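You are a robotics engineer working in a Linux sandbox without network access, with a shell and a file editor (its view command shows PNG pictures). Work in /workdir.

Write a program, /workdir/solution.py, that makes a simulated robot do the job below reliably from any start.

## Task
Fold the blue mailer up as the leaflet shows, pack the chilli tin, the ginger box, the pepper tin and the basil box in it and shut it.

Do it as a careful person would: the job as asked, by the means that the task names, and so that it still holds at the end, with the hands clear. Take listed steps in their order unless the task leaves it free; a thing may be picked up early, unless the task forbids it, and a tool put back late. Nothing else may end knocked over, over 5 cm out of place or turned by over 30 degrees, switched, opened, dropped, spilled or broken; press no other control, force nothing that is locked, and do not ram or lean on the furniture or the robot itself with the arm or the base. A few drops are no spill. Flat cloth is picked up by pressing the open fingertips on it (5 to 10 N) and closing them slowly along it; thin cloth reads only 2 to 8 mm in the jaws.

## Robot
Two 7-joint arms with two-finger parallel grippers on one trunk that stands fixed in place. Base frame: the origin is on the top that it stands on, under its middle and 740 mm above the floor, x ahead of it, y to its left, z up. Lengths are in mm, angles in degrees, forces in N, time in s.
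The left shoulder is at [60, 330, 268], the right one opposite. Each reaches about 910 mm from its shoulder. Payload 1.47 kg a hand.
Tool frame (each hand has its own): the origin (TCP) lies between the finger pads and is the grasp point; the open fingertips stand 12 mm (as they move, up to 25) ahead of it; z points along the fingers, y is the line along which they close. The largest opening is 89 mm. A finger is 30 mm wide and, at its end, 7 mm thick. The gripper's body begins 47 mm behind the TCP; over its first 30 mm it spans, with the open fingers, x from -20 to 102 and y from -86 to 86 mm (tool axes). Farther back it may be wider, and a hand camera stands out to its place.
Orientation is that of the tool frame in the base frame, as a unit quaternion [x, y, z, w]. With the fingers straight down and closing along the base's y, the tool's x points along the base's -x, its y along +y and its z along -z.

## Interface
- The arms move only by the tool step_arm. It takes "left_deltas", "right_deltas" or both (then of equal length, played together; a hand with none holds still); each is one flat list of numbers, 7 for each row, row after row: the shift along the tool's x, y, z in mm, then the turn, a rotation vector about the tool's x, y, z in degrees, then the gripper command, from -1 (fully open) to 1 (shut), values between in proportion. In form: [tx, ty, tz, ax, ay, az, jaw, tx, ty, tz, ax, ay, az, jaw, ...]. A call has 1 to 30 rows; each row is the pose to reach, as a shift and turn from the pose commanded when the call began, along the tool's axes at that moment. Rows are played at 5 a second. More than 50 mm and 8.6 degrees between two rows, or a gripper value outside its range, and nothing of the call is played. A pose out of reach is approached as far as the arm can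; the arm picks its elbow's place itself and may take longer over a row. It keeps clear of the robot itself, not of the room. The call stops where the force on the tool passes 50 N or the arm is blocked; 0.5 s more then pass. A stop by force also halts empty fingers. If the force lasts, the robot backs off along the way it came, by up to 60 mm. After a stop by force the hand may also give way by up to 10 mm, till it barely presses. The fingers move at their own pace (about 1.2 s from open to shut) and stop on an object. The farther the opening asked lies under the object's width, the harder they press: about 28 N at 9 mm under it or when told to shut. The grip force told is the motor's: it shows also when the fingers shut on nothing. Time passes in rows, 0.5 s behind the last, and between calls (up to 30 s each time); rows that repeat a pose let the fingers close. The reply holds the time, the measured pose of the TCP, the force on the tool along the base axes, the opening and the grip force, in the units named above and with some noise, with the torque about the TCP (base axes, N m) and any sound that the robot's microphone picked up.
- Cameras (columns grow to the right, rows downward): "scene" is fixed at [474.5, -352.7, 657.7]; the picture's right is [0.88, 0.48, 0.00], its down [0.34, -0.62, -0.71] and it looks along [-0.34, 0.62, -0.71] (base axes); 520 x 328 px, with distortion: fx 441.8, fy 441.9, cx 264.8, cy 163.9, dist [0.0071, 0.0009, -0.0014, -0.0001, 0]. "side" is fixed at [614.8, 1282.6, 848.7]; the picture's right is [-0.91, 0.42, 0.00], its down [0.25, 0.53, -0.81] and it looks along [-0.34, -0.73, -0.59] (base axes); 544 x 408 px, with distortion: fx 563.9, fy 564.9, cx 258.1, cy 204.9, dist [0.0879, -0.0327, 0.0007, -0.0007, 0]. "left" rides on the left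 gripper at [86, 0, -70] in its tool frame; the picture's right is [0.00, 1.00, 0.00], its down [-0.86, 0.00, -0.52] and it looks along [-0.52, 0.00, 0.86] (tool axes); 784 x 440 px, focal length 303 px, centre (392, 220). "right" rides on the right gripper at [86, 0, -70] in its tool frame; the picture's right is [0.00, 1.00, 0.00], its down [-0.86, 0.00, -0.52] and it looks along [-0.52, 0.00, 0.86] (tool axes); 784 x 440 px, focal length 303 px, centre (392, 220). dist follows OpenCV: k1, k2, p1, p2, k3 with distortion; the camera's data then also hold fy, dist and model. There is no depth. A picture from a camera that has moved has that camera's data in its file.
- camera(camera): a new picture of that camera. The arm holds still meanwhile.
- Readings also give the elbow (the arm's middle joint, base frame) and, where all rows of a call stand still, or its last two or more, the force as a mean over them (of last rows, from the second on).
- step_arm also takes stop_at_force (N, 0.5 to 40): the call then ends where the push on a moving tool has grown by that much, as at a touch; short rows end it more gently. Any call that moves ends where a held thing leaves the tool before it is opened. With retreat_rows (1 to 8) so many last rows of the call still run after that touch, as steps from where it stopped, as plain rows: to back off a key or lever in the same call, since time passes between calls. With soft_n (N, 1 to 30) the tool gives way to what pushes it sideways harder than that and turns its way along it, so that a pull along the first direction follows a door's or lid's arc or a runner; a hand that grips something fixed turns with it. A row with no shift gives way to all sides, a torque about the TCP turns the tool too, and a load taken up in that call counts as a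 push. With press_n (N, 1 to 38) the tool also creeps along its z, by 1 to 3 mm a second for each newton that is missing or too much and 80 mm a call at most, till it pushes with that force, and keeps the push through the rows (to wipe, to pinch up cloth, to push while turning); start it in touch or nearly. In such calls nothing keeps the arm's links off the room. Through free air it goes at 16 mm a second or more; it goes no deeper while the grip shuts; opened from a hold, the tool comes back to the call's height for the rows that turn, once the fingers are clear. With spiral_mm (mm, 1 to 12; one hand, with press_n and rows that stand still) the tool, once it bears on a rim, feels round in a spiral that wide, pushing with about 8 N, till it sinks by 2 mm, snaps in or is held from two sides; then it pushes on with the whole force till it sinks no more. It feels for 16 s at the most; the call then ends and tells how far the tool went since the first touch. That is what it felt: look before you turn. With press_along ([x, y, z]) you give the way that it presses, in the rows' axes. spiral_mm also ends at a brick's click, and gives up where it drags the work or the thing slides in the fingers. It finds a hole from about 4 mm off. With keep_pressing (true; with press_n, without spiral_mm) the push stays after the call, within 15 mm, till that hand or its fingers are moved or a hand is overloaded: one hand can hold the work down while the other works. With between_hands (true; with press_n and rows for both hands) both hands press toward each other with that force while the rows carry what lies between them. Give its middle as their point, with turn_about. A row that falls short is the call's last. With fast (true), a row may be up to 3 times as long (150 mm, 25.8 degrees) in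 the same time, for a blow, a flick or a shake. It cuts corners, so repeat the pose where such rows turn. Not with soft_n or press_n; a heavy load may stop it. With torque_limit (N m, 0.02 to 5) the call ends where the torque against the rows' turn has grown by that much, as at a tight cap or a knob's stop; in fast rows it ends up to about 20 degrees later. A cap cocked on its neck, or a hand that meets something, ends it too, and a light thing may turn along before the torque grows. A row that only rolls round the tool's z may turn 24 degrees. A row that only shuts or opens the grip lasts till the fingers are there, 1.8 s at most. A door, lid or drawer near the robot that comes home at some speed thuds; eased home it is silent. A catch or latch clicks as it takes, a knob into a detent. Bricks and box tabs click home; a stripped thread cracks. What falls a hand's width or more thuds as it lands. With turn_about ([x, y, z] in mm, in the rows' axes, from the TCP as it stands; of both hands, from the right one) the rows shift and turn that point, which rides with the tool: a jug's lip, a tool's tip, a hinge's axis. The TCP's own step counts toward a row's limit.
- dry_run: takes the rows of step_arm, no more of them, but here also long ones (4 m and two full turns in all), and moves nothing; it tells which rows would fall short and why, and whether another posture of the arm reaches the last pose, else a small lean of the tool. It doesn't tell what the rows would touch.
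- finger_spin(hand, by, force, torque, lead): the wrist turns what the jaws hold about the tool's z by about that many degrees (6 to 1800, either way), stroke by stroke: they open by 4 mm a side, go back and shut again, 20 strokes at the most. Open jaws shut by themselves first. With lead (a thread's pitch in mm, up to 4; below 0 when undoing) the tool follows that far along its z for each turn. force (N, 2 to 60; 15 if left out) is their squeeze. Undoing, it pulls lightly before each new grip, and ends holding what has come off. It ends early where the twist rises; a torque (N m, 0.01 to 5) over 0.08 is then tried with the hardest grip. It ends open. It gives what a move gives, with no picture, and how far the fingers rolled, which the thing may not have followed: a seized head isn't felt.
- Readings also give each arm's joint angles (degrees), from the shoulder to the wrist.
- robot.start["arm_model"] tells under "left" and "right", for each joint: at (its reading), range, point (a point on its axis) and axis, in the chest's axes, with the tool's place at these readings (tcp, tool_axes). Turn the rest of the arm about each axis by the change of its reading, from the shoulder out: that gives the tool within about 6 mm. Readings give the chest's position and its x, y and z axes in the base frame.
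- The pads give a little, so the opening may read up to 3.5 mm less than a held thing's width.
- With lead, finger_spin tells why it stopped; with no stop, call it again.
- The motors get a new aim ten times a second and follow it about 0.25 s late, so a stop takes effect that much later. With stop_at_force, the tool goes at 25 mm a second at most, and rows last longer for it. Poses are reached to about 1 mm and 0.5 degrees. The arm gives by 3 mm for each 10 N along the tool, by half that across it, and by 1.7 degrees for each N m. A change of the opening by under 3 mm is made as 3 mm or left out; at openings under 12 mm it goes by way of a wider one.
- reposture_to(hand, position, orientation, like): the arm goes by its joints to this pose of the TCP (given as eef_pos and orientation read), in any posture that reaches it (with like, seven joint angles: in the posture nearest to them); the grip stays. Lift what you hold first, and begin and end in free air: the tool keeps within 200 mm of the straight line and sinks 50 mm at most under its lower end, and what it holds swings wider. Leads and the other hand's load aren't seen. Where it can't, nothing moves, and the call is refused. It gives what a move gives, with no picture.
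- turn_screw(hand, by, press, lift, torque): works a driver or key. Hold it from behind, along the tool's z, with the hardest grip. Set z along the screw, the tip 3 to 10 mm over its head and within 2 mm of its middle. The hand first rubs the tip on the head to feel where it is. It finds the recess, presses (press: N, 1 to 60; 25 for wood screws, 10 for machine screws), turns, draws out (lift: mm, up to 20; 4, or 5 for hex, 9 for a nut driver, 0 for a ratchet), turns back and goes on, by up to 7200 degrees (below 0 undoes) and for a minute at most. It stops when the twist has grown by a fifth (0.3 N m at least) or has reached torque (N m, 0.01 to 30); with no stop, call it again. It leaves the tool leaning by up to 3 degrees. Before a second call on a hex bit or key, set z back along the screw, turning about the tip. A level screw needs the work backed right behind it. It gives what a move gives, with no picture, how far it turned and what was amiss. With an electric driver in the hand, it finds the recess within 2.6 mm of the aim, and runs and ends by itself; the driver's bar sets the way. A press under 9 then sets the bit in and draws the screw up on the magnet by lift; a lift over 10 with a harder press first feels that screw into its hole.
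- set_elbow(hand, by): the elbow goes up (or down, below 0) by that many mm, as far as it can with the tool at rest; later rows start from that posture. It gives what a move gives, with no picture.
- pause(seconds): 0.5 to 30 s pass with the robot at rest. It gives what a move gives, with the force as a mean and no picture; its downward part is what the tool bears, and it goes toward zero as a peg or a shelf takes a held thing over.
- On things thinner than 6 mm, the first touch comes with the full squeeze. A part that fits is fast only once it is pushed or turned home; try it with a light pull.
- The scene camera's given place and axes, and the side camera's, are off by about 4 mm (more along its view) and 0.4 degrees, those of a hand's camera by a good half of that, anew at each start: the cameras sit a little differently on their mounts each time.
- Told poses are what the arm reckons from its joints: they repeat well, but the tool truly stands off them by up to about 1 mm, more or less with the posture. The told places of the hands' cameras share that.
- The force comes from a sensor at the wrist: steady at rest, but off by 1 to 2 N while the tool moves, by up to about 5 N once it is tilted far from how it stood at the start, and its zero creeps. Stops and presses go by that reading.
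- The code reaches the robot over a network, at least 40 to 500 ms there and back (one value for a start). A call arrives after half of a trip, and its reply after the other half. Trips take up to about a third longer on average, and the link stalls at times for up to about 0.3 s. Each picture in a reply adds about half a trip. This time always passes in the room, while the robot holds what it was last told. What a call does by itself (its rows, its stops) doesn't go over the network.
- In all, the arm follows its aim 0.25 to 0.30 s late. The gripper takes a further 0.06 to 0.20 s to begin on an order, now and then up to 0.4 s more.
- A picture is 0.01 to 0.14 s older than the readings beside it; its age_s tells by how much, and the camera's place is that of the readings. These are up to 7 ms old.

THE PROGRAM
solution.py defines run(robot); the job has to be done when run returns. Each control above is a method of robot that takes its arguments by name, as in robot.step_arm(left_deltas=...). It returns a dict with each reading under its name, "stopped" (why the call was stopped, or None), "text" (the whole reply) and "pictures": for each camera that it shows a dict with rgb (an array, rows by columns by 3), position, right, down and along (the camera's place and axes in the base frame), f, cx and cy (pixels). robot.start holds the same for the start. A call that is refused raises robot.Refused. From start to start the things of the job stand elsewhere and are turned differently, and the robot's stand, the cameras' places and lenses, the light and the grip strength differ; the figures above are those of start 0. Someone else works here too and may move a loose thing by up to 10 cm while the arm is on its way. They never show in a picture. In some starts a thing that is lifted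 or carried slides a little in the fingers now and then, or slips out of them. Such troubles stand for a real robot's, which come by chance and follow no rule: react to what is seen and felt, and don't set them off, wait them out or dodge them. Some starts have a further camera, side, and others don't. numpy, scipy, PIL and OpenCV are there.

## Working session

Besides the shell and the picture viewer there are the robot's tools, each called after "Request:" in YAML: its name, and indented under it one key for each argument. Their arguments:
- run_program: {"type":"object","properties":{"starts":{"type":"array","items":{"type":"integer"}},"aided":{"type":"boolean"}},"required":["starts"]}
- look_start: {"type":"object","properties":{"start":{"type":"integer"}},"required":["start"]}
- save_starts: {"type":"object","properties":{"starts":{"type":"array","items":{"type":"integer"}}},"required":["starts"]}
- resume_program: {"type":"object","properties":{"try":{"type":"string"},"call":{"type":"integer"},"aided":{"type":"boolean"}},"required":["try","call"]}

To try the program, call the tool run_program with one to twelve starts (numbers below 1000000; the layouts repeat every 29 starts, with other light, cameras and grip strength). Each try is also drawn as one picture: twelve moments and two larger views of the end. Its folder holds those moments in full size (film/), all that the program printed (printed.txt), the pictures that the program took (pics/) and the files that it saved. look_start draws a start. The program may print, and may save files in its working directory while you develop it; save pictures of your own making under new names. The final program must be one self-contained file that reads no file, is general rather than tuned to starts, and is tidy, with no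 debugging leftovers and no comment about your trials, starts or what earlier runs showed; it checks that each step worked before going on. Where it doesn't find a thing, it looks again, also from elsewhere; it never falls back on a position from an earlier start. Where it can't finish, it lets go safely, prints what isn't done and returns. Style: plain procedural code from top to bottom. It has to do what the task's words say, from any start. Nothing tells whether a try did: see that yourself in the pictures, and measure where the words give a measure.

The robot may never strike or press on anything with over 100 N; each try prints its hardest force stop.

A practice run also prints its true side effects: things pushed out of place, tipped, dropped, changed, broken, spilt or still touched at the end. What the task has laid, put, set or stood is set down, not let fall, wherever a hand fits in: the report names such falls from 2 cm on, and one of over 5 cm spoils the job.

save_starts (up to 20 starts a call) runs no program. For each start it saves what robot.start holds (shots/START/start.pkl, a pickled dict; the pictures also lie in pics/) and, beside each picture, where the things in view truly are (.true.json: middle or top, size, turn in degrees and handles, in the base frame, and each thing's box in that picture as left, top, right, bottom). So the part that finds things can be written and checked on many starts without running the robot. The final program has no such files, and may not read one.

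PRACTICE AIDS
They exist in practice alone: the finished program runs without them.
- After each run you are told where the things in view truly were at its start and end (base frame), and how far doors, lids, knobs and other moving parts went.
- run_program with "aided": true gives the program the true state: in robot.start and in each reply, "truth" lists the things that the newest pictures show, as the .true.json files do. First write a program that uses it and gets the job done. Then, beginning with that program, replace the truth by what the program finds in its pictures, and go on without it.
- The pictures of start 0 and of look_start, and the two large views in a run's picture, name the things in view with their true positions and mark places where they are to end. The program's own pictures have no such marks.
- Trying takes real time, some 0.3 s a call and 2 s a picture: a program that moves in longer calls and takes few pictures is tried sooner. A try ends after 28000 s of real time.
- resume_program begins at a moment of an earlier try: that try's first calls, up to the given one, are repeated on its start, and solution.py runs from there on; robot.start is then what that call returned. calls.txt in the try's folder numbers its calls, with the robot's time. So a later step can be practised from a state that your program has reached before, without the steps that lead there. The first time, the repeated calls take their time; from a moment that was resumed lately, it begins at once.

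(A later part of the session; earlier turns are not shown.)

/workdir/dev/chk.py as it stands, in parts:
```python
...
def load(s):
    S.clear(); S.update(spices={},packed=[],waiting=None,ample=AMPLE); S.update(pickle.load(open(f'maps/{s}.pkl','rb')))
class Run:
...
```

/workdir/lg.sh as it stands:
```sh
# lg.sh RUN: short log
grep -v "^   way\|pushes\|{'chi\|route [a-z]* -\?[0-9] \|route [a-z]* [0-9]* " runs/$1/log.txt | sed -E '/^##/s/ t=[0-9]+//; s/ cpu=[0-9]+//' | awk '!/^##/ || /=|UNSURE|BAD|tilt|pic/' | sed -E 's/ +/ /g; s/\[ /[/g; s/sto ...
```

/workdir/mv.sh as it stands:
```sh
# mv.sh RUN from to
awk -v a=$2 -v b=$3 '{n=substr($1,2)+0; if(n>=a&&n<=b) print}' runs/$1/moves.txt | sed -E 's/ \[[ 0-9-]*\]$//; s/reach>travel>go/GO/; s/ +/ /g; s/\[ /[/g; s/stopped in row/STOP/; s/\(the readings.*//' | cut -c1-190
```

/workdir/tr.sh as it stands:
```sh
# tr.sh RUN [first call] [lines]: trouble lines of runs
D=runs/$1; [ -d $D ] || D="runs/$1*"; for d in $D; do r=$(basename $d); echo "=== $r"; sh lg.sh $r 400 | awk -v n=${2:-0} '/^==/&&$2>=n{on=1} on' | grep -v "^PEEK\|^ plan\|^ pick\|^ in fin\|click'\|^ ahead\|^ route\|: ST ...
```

```bash
cd /workdir && cat dev/vis.py; sh mv.sh 071_start7 436 446 | cut -c1-200; sh lg.sh 071_start7 400 | grep "pepper" | cut -c1-200; ls runs/071_start7/pics | tail -12
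```

```text
# ---------------------------------------------------------------- pictures

BLUE, WARM, WOOD = 0.25, -0.25, -0.58


def prepared(name, shot):
    """A picture made ready for measuring. Its tone is high on blue card and low on wood and cut edges."""
    rgb, f, centre = np.ascontiguousarray(shot['rgb']), shot['f'], np.array([shot['cx'], shot['cy']]) - 0.5
    if shot.get('dist') is not None:
        lens, plain = (np.array([[f, 0, centre[0]], [0, fy, centre[1]], [0, 0, 1]]) for fy in (shot['fy'], f))
        rgb = cv2.undistort(rgb, lens, np.array(shot['dist'], float), None, plain)
    rgb = cv2.GaussianBlur(np.float32(rgb), (0, 0), 0.6) + 3
    arms = [arm_room(hand, *measured(hand))[0] for hand in HANDS]
    parts = [arm[:8] if hand == name else arm for hand, arm in zip(HANDS, arms)] + [(arm[:2] + arm[2:4]) / 2 for arm in arms]
    balls = np.vstack([np.vstack(parts) + [0, 0, 0, 4], S['body']])
    return dict(name=name, rgb=rgb, tone=np.log(rgb[..., 2] / rgb[..., 0]), f=f, centre=centre, balls=balls,
                eye=np.array(shot['position'], float), axes=np.array([shot['right'], shot['down'], shot['along']], float))


def pictures(names):
    return [prepared(name, S['robot'].camera(camera=name)['pictures'][name]) for name in names if name in S['mounts']]


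def project(view, points, mount=None):
    """Where points of the base frame lie in a picture, allowing for the shift and turn of the camera on its mount."""
    mount = S['mounts'][view['name']] if mount is None else mount
    local = (points - view['eye']) @ (cv2.Rodrigues(np.radians(mount[3:]))[0] @ view['axes']).T - mount[:3]
    return np.where(local[..., 2:] > 20, view['f'] * local[..., :2] / np.maximum(local[..., 2:], 20) + view['centre'], -999.0)


def sample(image, pixels):
    """An image's values at an array of pixels (rows by columns by 2); NaN outside it."""
    return cv2.remap(image, np.float32(pixels), None, cv2.INTER_LINEAR, borderValue=(np.nan,) * 3)


def tone_at(view, pixels):
    return sample(view['tone'], pixels) - S['casts'][view['name']]


def behind_robot(view, points):
    rays, centres = points - view['eye'], view['balls'][:, :3] - view['eye']
    length = np.linalg.norm(rays, axis=-1, keepdims=True)
    ahead = rays / length @ centres.T
    nearest = np.clip(ahead, 0, length)
    return (np.sum(centres ** 2, 1) - 2 * nearest * ahead + nearest ** 2 < view['balls'][:, 3] ** 2).any(-1)


# ---------------------------------------------------------------- finding the mailer

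def blank_edges():
    """Points along the panels' outlines: their panel's number, place, outward way and whether the card is cut there."""
    found = []
    for k, (name, (parent, _, _, outline)) in enumerate(PANELS.items()):
        joined = [np.float32(panel[3]) for other, panel in PANELS.items() if other == parent or panel[0] == name]
        for a, b in zip(np.array(outline), np.roll(outline, -1, 0)):
            out, count = unit([b[1] - a[1], a[0] - b[0]]), int(np.linalg.norm(b - a) / 6)
            for point in np.linspace(a, b, count + 2)[1:-1]:
                cut = all(cv2.pointPolygonTest(other, tuple(point + out), False) < 0 for other in joined)
                found.append([k, *point, 1.5, *out, 0, cut])
    found = np.array(found)
    return found[:, 0].astype(int), found[:, 1:4], found[:, 4:7], found[:, 7] > 0


EDGE_PANEL, EDGE_POINT, EDGE_OUT, EDGE_CUT = blank_edges()
PANEL_AT = np.full((640, 640), -1, np.int8)
for _k, _panel in enumerate(PANELS.values()):
    cv2.fillPoly(PANEL_AT, [np.int32(np.round(_panel[3])) + 320], _k)


def world_frames(place, angles):
    """The axes and shifts (arrays) that carry each flat panel to its place in the base frame."""
    frames = panel_frames(angles)
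    return turn(UP, place[2]) @ np.array([frames[name][0] for name in PANELS]), to_world(place, [frames[name][1] for name in PANELS])


def carried(frames, panels, points):
    return np.einsum('nij,nj->ni', frames[0][panels], points) + frames[1][panels]


def card_along(eye, frames, points):
    """How far behind each point (before it, below 0) the line of sight through it first meets card."""
    axes, shifts = frames
    start, rays = np.einsum('pij,pi->pj', axes, eye - shifts)[:, None], unit(points - eye) @ axes
    far = (1.5 - start[..., 2]) / np.where(abs(rays[..., 2]) < 1e-6, 1e-6, rays[..., 2])
    cell = np.clip(np.round(start + far[..., None] * rays) + 320, 0, 639).astype(int)
    hit = (PANEL_AT[cell[..., 1], cell[..., 0]] == np.arange(len(axes))[:, None]) & (far > 0)
    return np.where(hit, far, 9999).min(0) - np.linalg.norm(points - eye, axis=1)


def edges_in(view, frames):
    """The edge points where a picture should pass from blue to brown: their numbers, flat places, pixels and outward ways."""
    axes = frames[0][EDGE_PANEL]
    sight = unit(np.einsum('nij,ni->nj', axes, view['eye'] - carried(frames, EDGE_PANEL, EDGE_POINT)))
    facing, side = sight[:, 2:], np.sum(sight * EDGE_OUT, 1, keepdims=True)
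    face = np.sign(facing) * UP
    outward = unit(EDGE_OUT * abs(facing) - face * side)
    flat = EDGE_POINT + 1.5 * np.where(EDGE_CUT[:, None], face, outward)
    points, beside, beyond, inside, rim = (carried(frames, EDGE_PANEL, flat + by) for by in (
        0, np.cross(EDGE_OUT, UP), 4.5 * outward, -4 * outward, EDGE_OUT - 3 * face))
    pixels = project(view, points)
    normals = unit(project(view, beside) - pixels) @ [[0, 1], [-1, 0]]
    normals *= np.sign(np.sum(normals * (project(view, beyond) - pixels), 1, keepdims=True))
    depth = card_along(view['eye'], frames, np.vstack([points, beyond, inside, rim])).reshape(4, -1)
    strip = EDGE_CUT & (depth[3] > 0) & (3 * side[:, 0] * view['f'] > 2 * np.linalg.norm(points - view['eye'], axis=1))
    within = ((pixels > 4) & (pixels < np.array(view['tone'].shape[::-1]) - 5)).all(1)
    shown = within & (depth[0] > -1) & (depth[2] < 999) & ((depth[1] > 999) | strip) & ~behind_robot(view, points)
    shown &= EDGE_CUT | (abs(facing[:, 0]) > 0.15)
    return np.flatnonzero(shown), flat[shown], pixels[shown], normals[shown]


def edge_offsets(view, pixels, normals, reach):
    """How many pixels outward of each given one the nearest end of blue lies; NaN where there is none."""
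    if not len(pixels):
        return np.zeros(0)
    ts = np.arange(-reach - 3, reach + 4.0)
    line, along = pixels[:, None] + ts[:, None] * normals[:, None], (normals @ [[0, 1], [-1, 0]])[:, None]
    rgb = sum(sample(view['rgb'], line + k * along) for k in (-3, -1.5, 0, 1.5, 3)) / 5
    tone = np.log(rgb[..., 2] / rgb[..., 0]) - S['casts'][view['name']]
    windows = np.lib.stride_tricks.sliding_window_view(tone, 6, 1)
    blue, brown = windows[..., :3].max(-1), windows[..., 3:].min(-1)
    level = (blue + brown) / 2
    ends = (blue > BLUE) & (brown < 0.05) & (blue - brown > 0.4) & (windows[..., 2] >= level) & (windows[..., 3] < level)
    offsets = np.where(ends, ts[2:-3] + (windows[..., 2] - level) / np.maximum(windows[..., 2] - windows[..., 3], 1e-6), 999)
    nearest = offsets[np.arange(len(pixels)), abs(offsets).argmin(1)]
    return np.where(nearest < 999, nearest, np.nan)


def fit(views, place, angles, slack, reaches=(16, 10, 6, 4, 3), calibrate=()):
    """Fit the mailer's place, and the angles named in slack (degrees of leeway), to the edges in some pictures.

    The mounts of the cameras in calibrate are fitted as well. Returns place, angles and the place's uncertainty in mm.
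    """
    def unpack(x):
        mounts = dict(zip(calibrate, x[3 + len(slack):].reshape(-1, 6)))
        return x[:3], dict(angles, **dict(zip(slack, x[3:]))), mounts

    def pixels_at(x, found):
        where, folds, mounts = unpack(x)
        frames = world_frames(where, folds)
        return np.concatenate([np.sum(project(view, carried(frames, EDGE_PANEL[ks], flat), mounts.get(view['name'])) * normals, 1)
                               for view, (ks, flat, _, normals) in zip(views, found)])

    x = np.r_[place, [angles.get(name, 0.0) for name in slack], np.ravel([S['mounts'][name] for name in calibrate])]
    prior = np.r_[x[:3 + len(slack)], np.zeros(6 * len(calibrate))]
    stiffness = np.r_[30, 30, 15, list(slack.values()), [2, 2, 3, 0.22, 0.22, 0.22] * len(calibrate)] ** -2.0
    for reach in reaches:
        where, folds, mounts = unpack(x)
        S['mounts'].update(mounts)
        found = [edges_in(view, world_frames(where, folds)) for view in views]
        offsets = np.concatenate([edge_offsets(view, edges[2], edges[3], reach) for view, edges in zip(views, found)])
        now = pixels_at(x, found)
        slopes = np.stack([(pixels_at(x + 0.05 * way, found) - now) / 0.05 for way in np.eye(len(x))], 1)
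        slopes, offsets, step = slopes[np.isfinite(offsets)], offsets[np.isfinite(offsets)], 0 * x
        for scale in (reach, reach / 2, reach / 4, reach / 4):
            weights = 0.1 / (1 + ((offsets - slopes @ step) / scale) ** 2)
            normal = slopes.T * weights @ slopes + np.diag(stiffness)
            step = np.linalg.solve(normal, slopes.T * weights @ offsets + stiffness * (prior - x))
        x = x + step
    where, folds, mounts = unpack(x)
    S['mounts'].update(mounts)
    return where, folds, np.sqrt(np.diag(np.linalg.inv(normal))[:3] @ [1, 1, 4])


def agreement(views, place, angles):
    """How many of the mailer's edge points the pictures should show, and how many of them they do."""
    frames = world_frames(place, angles)
    offsets = np.concatenate([edge_offsets(view, *edges_in(view, frames)[2:], 3) for view in views])
    return len(offsets), np.sum(abs(offsets) < 2.5)


def blueness(view, points):
    """1 where a picture shows blue at a point, -1 where it shows wood and about 0 where it can't tell."""
    tone = tone_at(view, project(view, points))
    return np.where(np.isnan(tone), 0, np.where(tone > BLUE, 1, np.where(tone < WARM, -1, -0.15)))


def mailer_points(angles, panels=PANELS):
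    frames = panel_frames(angles)
    return np.vstack([GRIDS[name] @ frames[name][0].T + frames[name][1] for name in panels])


def climb(scores, places, sizes):
    """Of some places the best, after the better ones have been improved by ever smaller random steps."""
    random = np.random.default_rng(0)
    for count, size in zip((120, 120, 60, 30, 10, 5, 3), sizes):
        places = places[np.argsort(-np.hstack([scores(places[k:k + 4000]) for k in range(0, len(places), 4000)]))[:count]]
        tries = places[:, None] + random.normal(0, 1, (len(places), 16, len(size))) * size * (np.arange(16) > 0)[:, None]
        places = tries[np.arange(len(places)), scores(tries.reshape(-1, len(size))).reshape(-1, 16).argmax(1)]
    return places[scores(places).argmax()]


def search(views, middle, spread):
    """The place, within spread of middle, where the mailer as it is folded now covers most blue and least wood."""
    points = mailer_points(S['angles'])[::2]
    return climb(lambda places: sum(blueness(view, points_at(places, points)).mean(1) for view in views),
                 middle + np.random.default_rng(0).uniform(-1, 1, (6000, 3)) * spread, np.outer((30, 20, 12, 7, 4, 2), (1, 1, 0.4)))


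# ---------------------------------------------------------------- finding the spices
# Each spice: its length, and how much darker its top is than the label on it, in the logarithms of red, green and blue.

SPICES = {'chilli tin': (70, (0.1, 0.95, 0.95)), 'ginger box': (75, (0.03, 0.18, 0.9)),
          'pepper tin': (70, (1.1, 1.1, 1.0)), 'basil box': (75, (1.0, 0.45, 0.85))}
SPICE_WIDTH, CLEARLY = 48, 0.33


def label_scores(views, name, places):
    """For each picture, how well a spice's label and the colour round it fit at some places (x, y, yaw, height of the top)."""
    length, hue = SPICES[name][0], np.eye(3, dtype=np.float32) - 0.22
    colour = np.float32(SPICES[name][1]) @ hue
    edges = [((u * length, s * 12.7, 0), (0, s, 0)) for s in SIDES for u in (-0.3, 0, 0.3)]
    edges += [((s * 0.41 * length, v, 0), (s * 0.6, 0, 0)) for s in SIDES for v in (-7, 7)]
    points = points_at(places, np.array([np.add(point, np.multiply(out, by)) for point, out in edges for by in (-5, -3, -1.3, 1.5, 4, 7)]))
    points[..., 2], scores = places[:, 3:], []
    for view in views:
        label, border = np.log(sample(view['rgb'], project(view, points))).reshape(-1, len(edges), 2, 3, 3).mean(3).transpose(2, 0, 1, 3)
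        step = (label - border) @ hue / (colour @ colour)
        match = np.tanh(2 * (step @ colour - 1.2 * np.linalg.norm(np.cross(step, colour), axis=-1))).clip(-0.15)
        tint = np.ptp(label.mean(1) - np.multiply([0, 0.4, 1], S['casts'][view['name']] - 0.2), axis=-1)
        scores.append(np.nan_to_num((match.mean(1) + match.min(1)) / 2 - np.maximum(tint - 0.2, 0)).clip(-0.05))
    return np.array(scores)


def find_spice(views, name, spots, top):
    """The place of a spice that lies near one of some spots, and how clearly the best picture shows it there."""
    places = np.array([[x, y, yaw, top] for x, y in spots for yaw in range(0, 180, 20)])
    place = climb(lambda places: label_scores(views, name, places).sum(0) - ((places[:, 3] - top) / 25) ** 2, places,
                  np.outer((4, 3, 2, 1.3, 0.8, 0.5, 0.3), (1, 1, 2, 0.4)))
    return place, label_scores(views, name, place[None]).max()
 #436 t=742 l pick tip [407. 119.1 45.5] F [-0.5 1.2 -1.1] oF [-0. -0.1 0.1] op 70.1 g28 
 #437 t=743 l GO tip [407.7 118.9 106.1] F [-0.7 0.6 -0.8] oF [0.1 -0.1 -0.2] op 70.1 g28 
 #438 t=745 l GO>swing tip [41.9 -21.7 102.9] F [-0.3 0.5 -0.4] oF [-0.1 -0.1 0.1] op 56.0 stopped (left hand): the held thing left the tool 
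 #439 t=747 r set_jaw tip [-308.3 -121.5 197.6] F [-0.1 0. 0. ] oF [-0.6 0.5 -0.6] op 59.5 
 #440 t=748 r watch>go tip [-308.3 -121.5 197.5] F [0. 0.3 -0.1] oF [-0.7 0.3 -0.8] op 59.5 
 #441 t=749 l rise tip [43. -21.7 147.3] F [-0.4 0.9 -0.5] oF [-0. -0.2 -0.1] op 56.0 
 #442 t=750 l watch>go tip [84.7 -77.2 197.6] F [-0.5 0.7 -0.5] oF [-0.1 0. 0.1] op 56.0 
 #443 t=751 r watch>go tip [-308.2 -121.5 197.5] F [0.2 -0. -0.1] oF [-0.1 0.7 -0.5] op 59.5 
 #444 t=752 l watch>go tip [84.5 -77. 197.4] F [-0.3 0.9 -0.6] oF [-0.3 0.2 -0.1] op 56.0 
== 429 t=730 pack pepper tin
## 432 pic167 pepper tin [218.9 568.5 89.7 26.5] 0.93 (([-1.1, -0.5, 0.7]), 15.0, 0) in box [407.9 124.7] -2
== 444 t=752 pack 1 pepper tin
## 478 pic181 pepper tin [-112.5 998.9 74.9 23.7] 0.17 (([-556.5, 617.9, 5.9]), 11.0, 180) in box [848.7 446.9] -17
pack: the pepper tin is not in sight
== 484 t=844 pack 2 pepper tin
## 516 pic195 pepper tin [-66.6 267.1 69.8 25.9] 0.11 (([-510.6, -113.9, 0.8]), 11.0, 180) in box [115.7 420.5] -22
pack: the pepper tin is not in sight
== 521 t=919 pack 3 pepper tin
## 552 pic209 pepper tin [-40.8 138. 81.2 24. ] 0.18 (([-484.8, -243, 12.2]), 11.0, 180) in box [-15.3 398. ] -10
pack: the pepper tin is not in sight
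== 557 t=992 pack 4 pepper tin
## 589 pic223 pepper tin [-66.3 268.4 71.4 25. ] 0.13 (([-510.3, -112.6, 2.4]), 11.0, 180) in box [114. 421.3] -20
pack: the pepper tin is not in sight
610_right.json
610_right.png
613_right.json
613_right.png
616_right.json
616_right.png
619_right.json
619_right.png
620_scene.json
620_scene.png
621_side.json
621_side.png
```

```bash
cd /workdir && export OMP_NUM_THREADS=1 OPENBLAS_NUM_THREADS=1; cut -c1-230 dev/chk.py | head -60; grep -n "spice_grip\|def slot\|SLOTS\|def side_grips\|def nudge\|def packing" -A6 dev/strokes.py | head -70
```

```text
import sys; sys.path.insert(0,'.'); sys.path.insert(0,'dev')
import tr,types,time,os
import build; build.write(f'/tmp/sol{os.getpid()%50}.py'); exec(compile(open(f'/tmp/sol{os.getpid()%50}.py').read(),f'/tmp/sol{os.getpid()%50}.py','exec'))
def boxd(P,lo,hi):
    d=np.maximum(np.array(lo)-P,P-np.array(hi)); return np.linalg.norm(np.maximum(d,0),axis=1)+np.minimum(d.max(1),0)
def segd(P,a,b,r,hx):
    a,b=np.array(a,float),np.array(b,float); Q=P[:,1:]; t=np.clip((Q-a)@(b-a)/((b-a)@(b-a)),0,1); d=np.c_[np.linalg.norm(Q-a-t[:,None]*(b-a),axis=1)-r,abs(P[:,0])-hx]
    return np.linalg.norm(np.maximum(d,0),axis=1)+np.minimum(d.max(1),0)
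def handd(pose,P):
    P=(P-pose[0])@pose[1]; w=pose[2]/2; t=tip_length(pose[2]); Q=P.copy(); Q[:,1]=abs(Q[:,1])
    ey,ez=np.interp(2*w,[0,50,89],[45,67,81]),np.interp(2*w,[0,50,89],[-41,-51,-67])
    return {'tip':boxd(Q,[-15,w,t-9],[15,w+6.5,t]),'finger':boxd(Q,[-15.5,w,t-46],[15.5,w+13,t-9]),
      'link':np.minimum(np.minimum(segd(Q,(w+9,t-47),(w+20,t-59),6,14),segd(Q,(w+20,t-59),(ey,ez),6,8)),segd(Q,(w+9,t-47),(14,-50),6,14)),
      'body':boxd(Q,[-22,-47,-150],[27,47,-52])-5,'bbox':boxd(Q,[-57,-17,-121],[-30,17,-80]),'cam':boxd(Q,[76,-21,-98],[111,21,-63]),
      'wrist':np.where(P[:,2]<-130,np.hypot(P[:,0],P[:,1])-48,999)}
def panel_pts(angles,names=None):
    F=panel_frames(angles); out={}
    for n,(_,_,_,o) in PANELS.items():
        o=np.array(o,float); pts=[a+(b-a)*k for a,b in zip(o,np.roll(o,-1,0)) for k in np.linspace(0,1,int(np.linalg.norm(b-a)/3)+2)]
        c=o.astype(np.float32)
        pts+=[(u,v) for u in np.arange(o[:,0].min(),o[:,0].max(),6) for v in np.arange(o[:,1].min(),o[:,1].max(),6) if cv2.pointPolygonTest(c,(float(u),float(v)),False)>0]
        out[n]=np.c_[np.array(pts),np.full(len(pts),1.5)]@F[n][0].T+F[n][1]
    return out
def check(pose,angles,lim=5,tag=''):
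    o=[]
    for n,P in panel_pts(angles).items():
        for k,d in handd(pose,P).items():
            if d.min()-1.5<lim: o.append(f'{n}/{k}:{d.min()-1.5:.0f}')
    print(tag,pose[0]+pose[1][:,2]*tip_length(pose[2]),' '.join(o))
def lims(h,ps):
    tcp,ax,jaw=stacked(ps); b=arm_room(h,tcp,ax,jaw)[0]; e,wr,j,reach=posture(h,tcp,ax)
    d={'reach':reach.min()-15,'j6':2*(j[:,5].min()+15),'j4':3*(178-j[:,3].max()),'j7':175-abs(j[:,6]).max(),'j2':3*(j[:,1].min()+38),'j5':135-abs(j[:,4]).max(),'stand':gap(b[:,:-3],S['stand'][h]).min(),'map':(mapped('clear',b)-b[.
    return b,' '.join(f'{k}={v:.0f}' for k,v in d.items() if v<18)
def why(place,task,workers=HANDS):
    room,w,hold,ch=best_way(np.array(place,float),task,workers); out=f'{room:.0f} {w[0]}'
    if hold: H,t=lims(OTHER[w],[placed(place,hold)]); out+=f' hold {hold[0][:2]} {heading(hold[1][:,0]):.0f} {t}'
    for job,k in zip(task[0],ch):
        st=job[k]; B,t=lims(w,[placed(place,p) for p in st]); out+=f' | st {st[0][0][0]:.0f} {heading(st[0][1][:,0]):.0f} {t}'
        if hold: a,b=B[:,:,None],H[:,None]; D=np.linalg.norm(a[...,:3]-b[...,:3],axis=-1)-a[...,3]-b[...,3]; out+=f' gap {D.min():.0f} {[int(i) for i in np.unravel_index(D.argmin(),D.shape)]}'
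    return out
def draw(view,place,angles,reach=3,scale=1):
    im=np.uint8(np.clip(view['rgb'][...,::-1]*1.25,0,255)).copy(); im=cv2.resize(im,None,fx=scale,fy=scale)
    ks,_,px,n=edges_in(view,world_frames(place,angles)); o=edge_offsets(view,px,n,reach)
    for p,d in zip(px,o): cv2.circle(im,tuple(np.int32(((p+.5)*scale-.5)*16)),16,(0,255,0) if abs(d)<1.2 else (0,255,255) if abs(d)<99 else (0,0,255),-1,16,4)
    return im
def montage(ims,c,size=None,f='/tmp/m.png'):
    size=size or ims[0].shape[1::-1]; ims=[cv2.resize(i,size,interpolation=cv2.INTER_AREA) for i in ims]
    while len(ims)%c: ims.append(ims[0]*0)
    cv2.imwrite(f,np.vstack([np.hstack(ims[i:i+c]) for i in range(0,len(ims),c)]))
def boot(s):
    begin(types.SimpleNamespace(start=tr.start(s))); return [prepared(n,p) for n,p in S['reply']['pictures'].items()]
import pickle,glob,os
def surveyed(s):
    V0=boot(s); V=[]
    RR=pickle.load(open(f'runs/034_start{s}/shots.pkl','rb')); setpose('right',RR[4]['pictures']['right'])
    for r in RR:
        for n,p in r['pictures'].items(): setpose(n,p)
        V+=[prepared(n,p) for n,p in r['pictures'].items()]
    for h in HANDS: S['aim'][h]=measured(h)
    return V0,V
160:SLOTS = {'chilli tin': (25, 31, 0), 'ginger box': (-36.5, 31, 5), 'pepper tin': (25, -25, 0), 'basil box': (-36.5, -25, 5)}
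161-
162-
163:def spice_grip(length):
164-    """The grip across a spice's length, in a frame under its middle; the hand leans away from the lid."""
165-    return fingers([0, -6, 11], 270, length, (0, -9))
166-
167-
168:def side_grips():
169-    """Grips across a spice's width, which leave the hand free to lean along it."""
170-    return [fingers([-lean / 5, 0, 7 + 15 * sin(lean)], camera, SPICE_WIDTH, (lean, 0)) for lean in (0, 12, 24) for camera in (0, 180)]
171-
172-
173:def slot(u, v, tilt, length):
174-    """That grip at a place on the mailer's floor, tilted about the spice's right end to clear the left wall."""
175:    tcp, axes, jaw = spice_grip(length)
176-    tip, end = turn([0, 1, 0], tilt), np.array([length / 2, 0, 0])
177-    return tip @ (tcp - end) + end + [u, v, 3], tip @ axes, jaw
178-
179-
180:def nudge(v, us=(-30, -20, -12, -5, 2, 7, 9.5, 9.5, 2)):
181-    """The shut fingers push a tin along to the right wall."""
182-    return [fingers([u, v, 18], 270, 0.0, (0, -9)) for u in us]
183-
184-
185-def ear_fold(s):
186-    return [ear_strokes(s, 1), ear_strokes(s, -1)], front_grips((-72 * s, -40 * s)), []
--
201:def packing():
202:    return [[[slot(*SLOTS[name], SPICES[name][0]) for name in SPICES]]], [], []
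203-
204-
205-def wing_fold(s):
206-    return [wing_strokes(s)], flap_grips((-64 * s,)), []
207-
208-
```

```bash
cd /workdir && export OMP_NUM_THREADS=1 OPENBLAS_NUM_THREADS=1; sed -n '61,95p' dev/chk.py | cut -c1-260; python - <<'E'
import glob,json,numpy as np,cv2
fs=sorted(glob.glob('runs/071_start7/pics/*.json'))
out=[]
for f in fs[-16:]:
    if 'true' in f: continue
    d=json.load(open(f)); 
    if 'position' not in d: print(d.keys()); break
    P=np.array([444,381,11.])-d['position']; l=np.array([d['right'],d['down'],d['along']])@P
    if l[2]<20: continue
    x,y=d['f']*l[:2]/l[2]+[d['cx'],d['cy']]
    im=cv2.imread(f[:-5]+'.png')
    if 0<x<im.shape[1] and 0<y<im.shape[0]:
        print(f,x,y,l[2]); out.append(cv2.resize(cv2.getRectSubPix(im,(160,160),(x,y)),(320,320)))
cv2.imwrite('/tmp/m.png',np.hstack(out[:4]))
E
```

```text
SURV=[11,20,27,28,15,24,0,21,147,26]
def setpose(n,p):
    if n not in HANDS: return
    y=unit(p['right']); z=unit(.856*np.array(p['along'])-.517*np.array(p['down'])); R=np.c_[np.cross(y,z),y,z]
    S['reply']=dict(S['reply'],**{n+'_eef_pos':p['position']-R@[86,0,-70],n+'_orientation':Rotation.from_matrix(R).as_quat(),n+'_opening':0.0})
def load(s):
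    S.clear(); S.update(spices={},packed=[],waiting=None,ample=AMPLE); S.update(pickle.load(open(f'maps/{s}.pkl','rb')))
class Run:
    def __init__(s,name):
        s.dir=glob.glob(f'runs/{name}')[0]; s.D=pickle.load(open(s.dir+'/dbg.pkl','rb'))
        s.files=sorted(glob.glob(s.dir+'/pics/*.png'),key=lambda f:int(os.path.basename(f).split('_')[0]))[-len(s.D['pics']):]
    def view(s,k):
        name,meta,reply,n=s.D['pics'][k]; assert name in os.path.basename(s.files[k]); S['reply']=reply
        return prepared(name,dict(meta,rgb=cv2.imread(s.files[k])[...,::-1]))
    def at(s,i):
        e=s.D['sees'][i]
        if S.get('run')!=s.dir: S.clear(); restore(dict(s.D['map'],run=s.dir))
        S.update(copy.deepcopy(e['S'])); m=e['truth'].get('blue mailer')
        return e,[s.view(k) for k in e['pics']],m and np.r_[m['centre'][:2],S['place'][2]+wrap(m['yaw']-S['place'][2])],{TN[n[12:]]:t['now'] for n,t in e['truth'].items() if 'now' in t}
def plan_view(places=(),poses={},k=0.6):
    """top view: x up, y left"""
    P=lambda p:(int((700-p[1])*k),int((750-p[0])*k))
    g=np.dstack([*np.meshgrid(750-np.arange(int(1000*k))/k,700-np.arange(int(1400*k))/k,indexing='ij'),np.zeros((int(1000*k),int(1400*k)))])
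    im=np.full(g.shape,60,np.uint8); im[mapped('table',g)>0]=(170,200,220); im[mapped('clear',g)<0]=(60,60,200)
    for f in (POLE_BALLS[0],*S['shoulder'].values()): cv2.circle(im,P(f),int(63*k),(255,255,255),-1)
    for i,p in enumerate(places):
        F=panel_frames(S['angles'])
        for n,(_,_,_,o) in PANELS.items(): cv2.polylines(im,[np.int32([P(to_world(p,F[n][0]@[u,v,0]+F[n][1])) for u,v in o])],True,[(255,0,0),(0,150,0),(200,0,200),(0,120,255)][i%4],1)
    for h,pose in poses.items():
        for b in arm_balls(h,[pose]): cv2.circle(im,P(b),int(b[3]*k),(0,0,0) if h=='left' else (0,0,255),1)
    return im

def state_at(run,n):
    D=pickle.load(open(f'runs/{run}/dbg.pkl','rb')); boot(int(run.split('start')[1])%29)
    restore(dict([x for x in D['notes'] if x[0]<=n][-1][3],**D['map'])); return D
runs/071_start7/pics/583_scene.json 171.0582302285962 246.40664308644892 864.3346799999999
runs/071_start7/pics/584_side.json 279.51281521383623 282.2844290478043 1007.99192
runs/071_start7/pics/590_scene.json 171.0582302285962 246.40664308644892 864.3346799999999
runs/071_start7/pics/593_side.json 279.51281521383623 282.2844290478043 1007.99192
runs/071_start7/pics/605_left.json 269.70703288334335 210.0900376656199 451.64264
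runs/071_start7/pics/608_left.json 478.0443142625366 237.30621200682478 476.34542000000005
runs/071_start7/pics/610_right.json 447.90268350547336 365.92971722913643 647.48927
runs/071_start7/pics/613_right.json 37.91802609358075 200.0856271925677 441.41738000000004
runs/071_start7/pics/620_scene.json 171.0582302285962 246.40664308644892 864.3346799999999
runs/071_start7/pics/621_side.json 279.51281521383623 282.2844290478043 1007.99192
```

```bash
cd /workdir && export OMP_NUM_THREADS=1 OPENBLAS_NUM_THREADS=1; python - <<'E'
exec(open('dev/chk.py').read())
R=Run('071_start7')
a=cv2.imread('runs/071_start7/pics/605_left.png'); b=cv2.imread(R.files[167])
cv2.imwrite('/tmp/m.png',np.vstack([a,b]))
E
```

```text
(no output)
```

View /tmp/m.png

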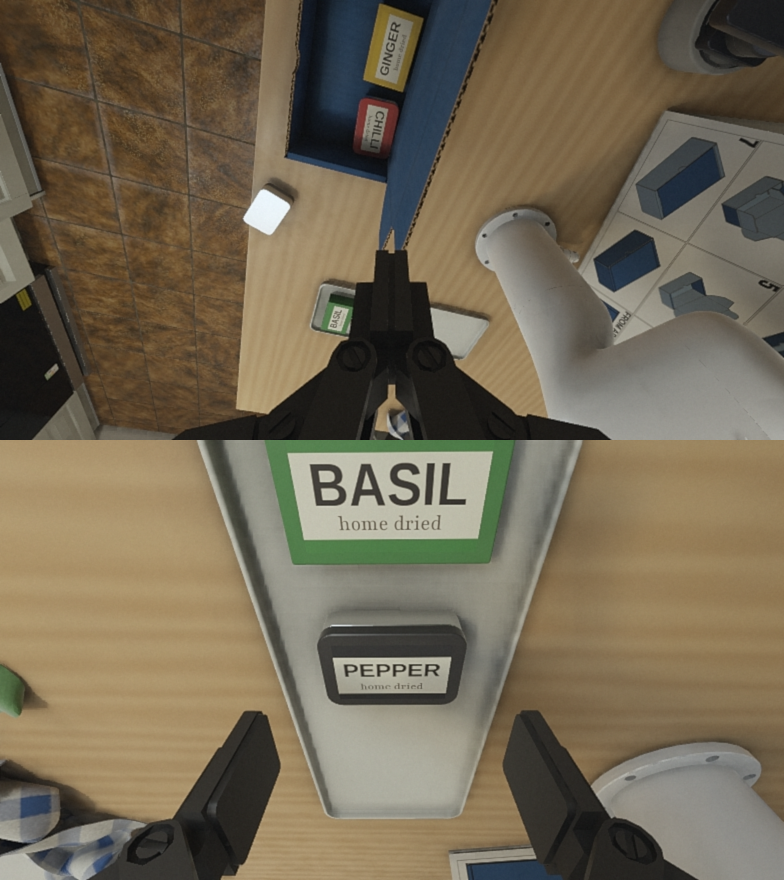

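```bash
cd /workdir && sh tr.sh 071_start28 0 60 | cut -c1-170; sh tr.sh 071_start11 0 20 | cut -c1-150
```

```text
=== 071_start28
== 296 t=557 raise_back 
raise back: the left arm fell short
== 540 t=985 fold_ears 1
## 569 see61 [-0.5 2.8 -0.1] s2.1 320/411 UNSURE lid=11/6
## 574 see62 [0.1 3.1 0.2] s2.4 310/405 UNSURE lid=11/6
## 579 see63 [-0.9 1.5 -0.2] s2.0 419/506 UNSURE lid=12/6
== 764 t=1382 pack chilli tin
pack: the mailer has moved
== 991 t=1845 fold_wing -1
fold wing: the left wing has not stayed in
== 1028 t=1916 fold_wing 1 -1
## 1032 see98 [-0.4 3.8 1. ] s0.8 842/946 BAD front=88 back=89 rfe=90 rbe=90 rw=82/85 ro=88 rt=66 ri=90 lfe=95/87 lbe=88/83 lw=14/16 lo=47/44 lt=72/40 li=26/65
fold wing: the left wing has not stayed in
== 1061 t=1987 fold_wing 2 -1
## 1065 see102 [-2.5 2. -0.4] s0.9 812/902 BAD front=90 back=88 flap=5/1 rfe=90 rbe=90 rw=82/85 ro=88 rt=66 ri=90 lfe=95/87 lbe=89/84 lw=20/17 lo=51/48 lt=66/40
== 1152 t=2139 shut_lid 
 #1155 t=2154 r tip [4. -6.1 114.3] F [-0.3 -0.5 1. ]  op 57.2 g3 STOP 28 (left) LIMIT at 50 N 
== 1162 t=2167 shut_lid 1
## 1166 see114 [-28.7 190.4 -35.2] s6.2 62/719 UNSURE BAD tilt 12 front=83/90 back=99/86 lid=9/-7 flap=68/99 rfe=90 rbe=90/90 rw=84/84 ro=90 rt=66/83 ri=90/96 l
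## 1171 see115 [-34.1 199. -37. ] s7.3 63/824 UNSURE BAD tilt 12 front=85/90 back=93/86/-7 flap=68/99 rfe=90 rbe=87 rw=84/84 ro=90 rt=66/83 ri=90/96 lfe=95 lbe=
## 1176 see116 [-134.4 211.1 -60.8] s16.0 33/880 UNSURE BAD tilt 12 front=90/90 back=79/86 lid=-6/-7 flap=69/99 rfe=90 rbe=90 rw=84/84 ro=91/90 rt=66/83 ri=90 l
## 1184 see117 [-136.8 208.2 -59.5] s17.2 34/722 UNSURE BAD tilt 12 front=90/90 back=84/86 lid=-4/-7 flap=68/99 rfe=90 rbe=90 rw=84/84 ro=91/90 rt=66/83 ri=90 l
shut lid: the mailer cannot be made out
== 1190 t=2287 shut_lid 2
## 1194 see118 [-46.5 205.6 4.4] s3.4 154/683 UNSURE BAD tilt 12 front=91/90 back=112/86 lid=11/-7 flap=67/98 rfe=90 rbe=90 rw=84/84 ro=85/90 rt=70/83 ri=94/96 
## 1199 see119 [-46.6 206.2 3.7] s3.4 175/785 UNSURE BAD tilt 12 front=91/90 back=113/86 lid=7/-7 flap=69/98 rfe=90 rbe=90 rw=84/84 ro=86 rt=69/83 ri=93/96 lfe=
## 1204 see120 [-129.2 212.5 -63.9] s11.6 37/797 UNSURE BAD tilt 12 front=91/90 back=86/86/-7 flap=63/98 rfe=90 rbe=90 rw=84/84 ro=91/90 rt=66/83 ri=90 lfe=95 l
## 1212 see121 [-126.6 205.4 -37.9] s24.9 6/722 UNSURE BAD tilt 12 front=91/90 back=79/86 lid=-7/-7 flap=68/98 rfe=90 rbe=90 rw=84/84 ro=87/90 rt=66/83 ri=90 lf
shut lid: the mailer cannot be made out
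== 1217 t=2404 shut_lid 3
## 1221 see122 [-48. 204.5 2.2] s3.8 158/746 UNSURE BAD tilt 12 front=91/90 back=115/86 lid=4/-7 flap=70/97 rfe=90 rbe=90 rw=84/84 ro=85/90 rt=70/83 ri=94/96 lf
## 1226 see123 [-47.6 204.5 2.4] s3.4 177/825 UNSURE BAD tilt 12 front=91/90 back=115/86 lid=4/-7 flap=69/97 rfe=90 rbe=90 rw=84/84 ro=85 rt=70/83 ri=93/96 lfe=
## 1231 see124 [-149.4 143.2 -51.8] s25.4 19/946 UNSURE BAD tilt 12 front=101/90 back=90/86/-8 flap=67/96 rfe=90 rbe=90 rw=86/84 ro=77/90 rt=66/83 ri=90 lfe=95 
## 1239 see125 [-135.9 210.4 -59.9] s17.3 31/779 UNSURE BAD tilt 12 front=90/90 back=83/86 lid=-4/-8 flap=68/96 rfe=90 rbe=90 rw=84/84 ro=91/90 rt=66/83 ri=90 l
shut lid: the mailer cannot be made out
== 1244 t=2521 shut_lid 4
## 1248 see126 [-49.1 205. 3.5] s3.2 155/849 UNSURE BAD tilt 11 front=91/90 back=117/86 lid=6/-8 flap=68/96 rfe=90 rbe=90 rw=84/84 ro=77 rt=68/83 ri=92/97 lfe=9
## 1253 see127 [-49.3 204.9 3.3] s3.4 155/735 UNSURE BAD tilt 11 front=91/90 back=117/86 lid=5/-8 flap=69/96 rfe=90 rbe=90 rw=84/84 ro=84 rt=72/83 ri=96/97 lfe=
## 1258 see128 [-145.1 206.1 -56.8] s9.5 24/824 UNSURE BAD tilt 11 front=91/90 back=94/86 lid=5/-8 flap=69/95 rfe=90 rbe=90 rw=84/84 ro=91/90 rt=66/83 ri=90 lfe
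## 1263 see129 [-135.8 209.4 -60.2] s17.6 32/816 UNSURE BAD tilt 11 front=90/90 back=83/86 lid=-4/-8 flap=68/95 rfe=90 rbe=90 rw=84/84 ro=91/90 rt=66/83 ri=90 l
shut lid: the mailer cannot be made out
FAILED shut lid
end 1264 2634.5 744
=== 071_start11
== 225 t=386 crease_back 
crease back: the back wall has stayed flat
== 268 t=466 crease_back 1
## 272 see26 [2.6 0.9 -0.2] s0.7 520/813 BAD tilt 16 front=89/56/17 rt=8 ri=9 lfe=15/-9 lt=4/-0 li=5/-0
## 277 see27 [1.7 1.3 -0.2] tilt 16 front=89/56 lfe=14/-9
## 286 see28 [0.7 0.6 -0.1] tilt 12 front=89/77/18 lfe=14/-9
## 291 see29 [-0.6 0.7 0.2] tilt 13 front=90/77/18 lfe=14/-9
## 299 see30 [0.4 2.6 0.5] s0.9 293/577 UNSURE tilt 13 front=79/57/18 lfe=14/-9
## 304 see31 [0.9 1.2 0.5] s1.0 311/736 UNSURE tilt 13 front=86/57/18 lfe=14/-9
## 309 see32 [0.5 0.8 0.4] s0.7 358/720 UNSURE tilt 13 front=84/57 lfe=14/-9
## 315 see33 [0.3 0.6 0.4] s0.8 365/782 UNSURE tilt 13 front=86/57/18 lfe=14/-9
crease back: the mailer cannot be made out
== 321 t=552 crease_back 2
## 325 see34 [1.3 1.9 0.6] s0.9 453/798 BAD tilt 13 front=74/57 back=5/18 ri=5/-9 lo=4/0
## 333 see35 [1. 2.1 0.5] tilt 17 front=72/55/18/-9
## 342 see36 [-0. 0.6 0.2] tilt 12 front=88/78/18/-9
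## 357 see37 [1. -0.1 -0.5] s0.8 327/517 BAD tilt 12 front=88/78 back=4/17/-9
crease back: the back wall has stayed flat
== 367 t=629 crease_back 3
## 371 see38 [2.8 1.7 -0.1] s0.8 491/824 BAD tilt 18 front=96/54/18 lid=4/4 lfe=39/-9 li=4/-0
```

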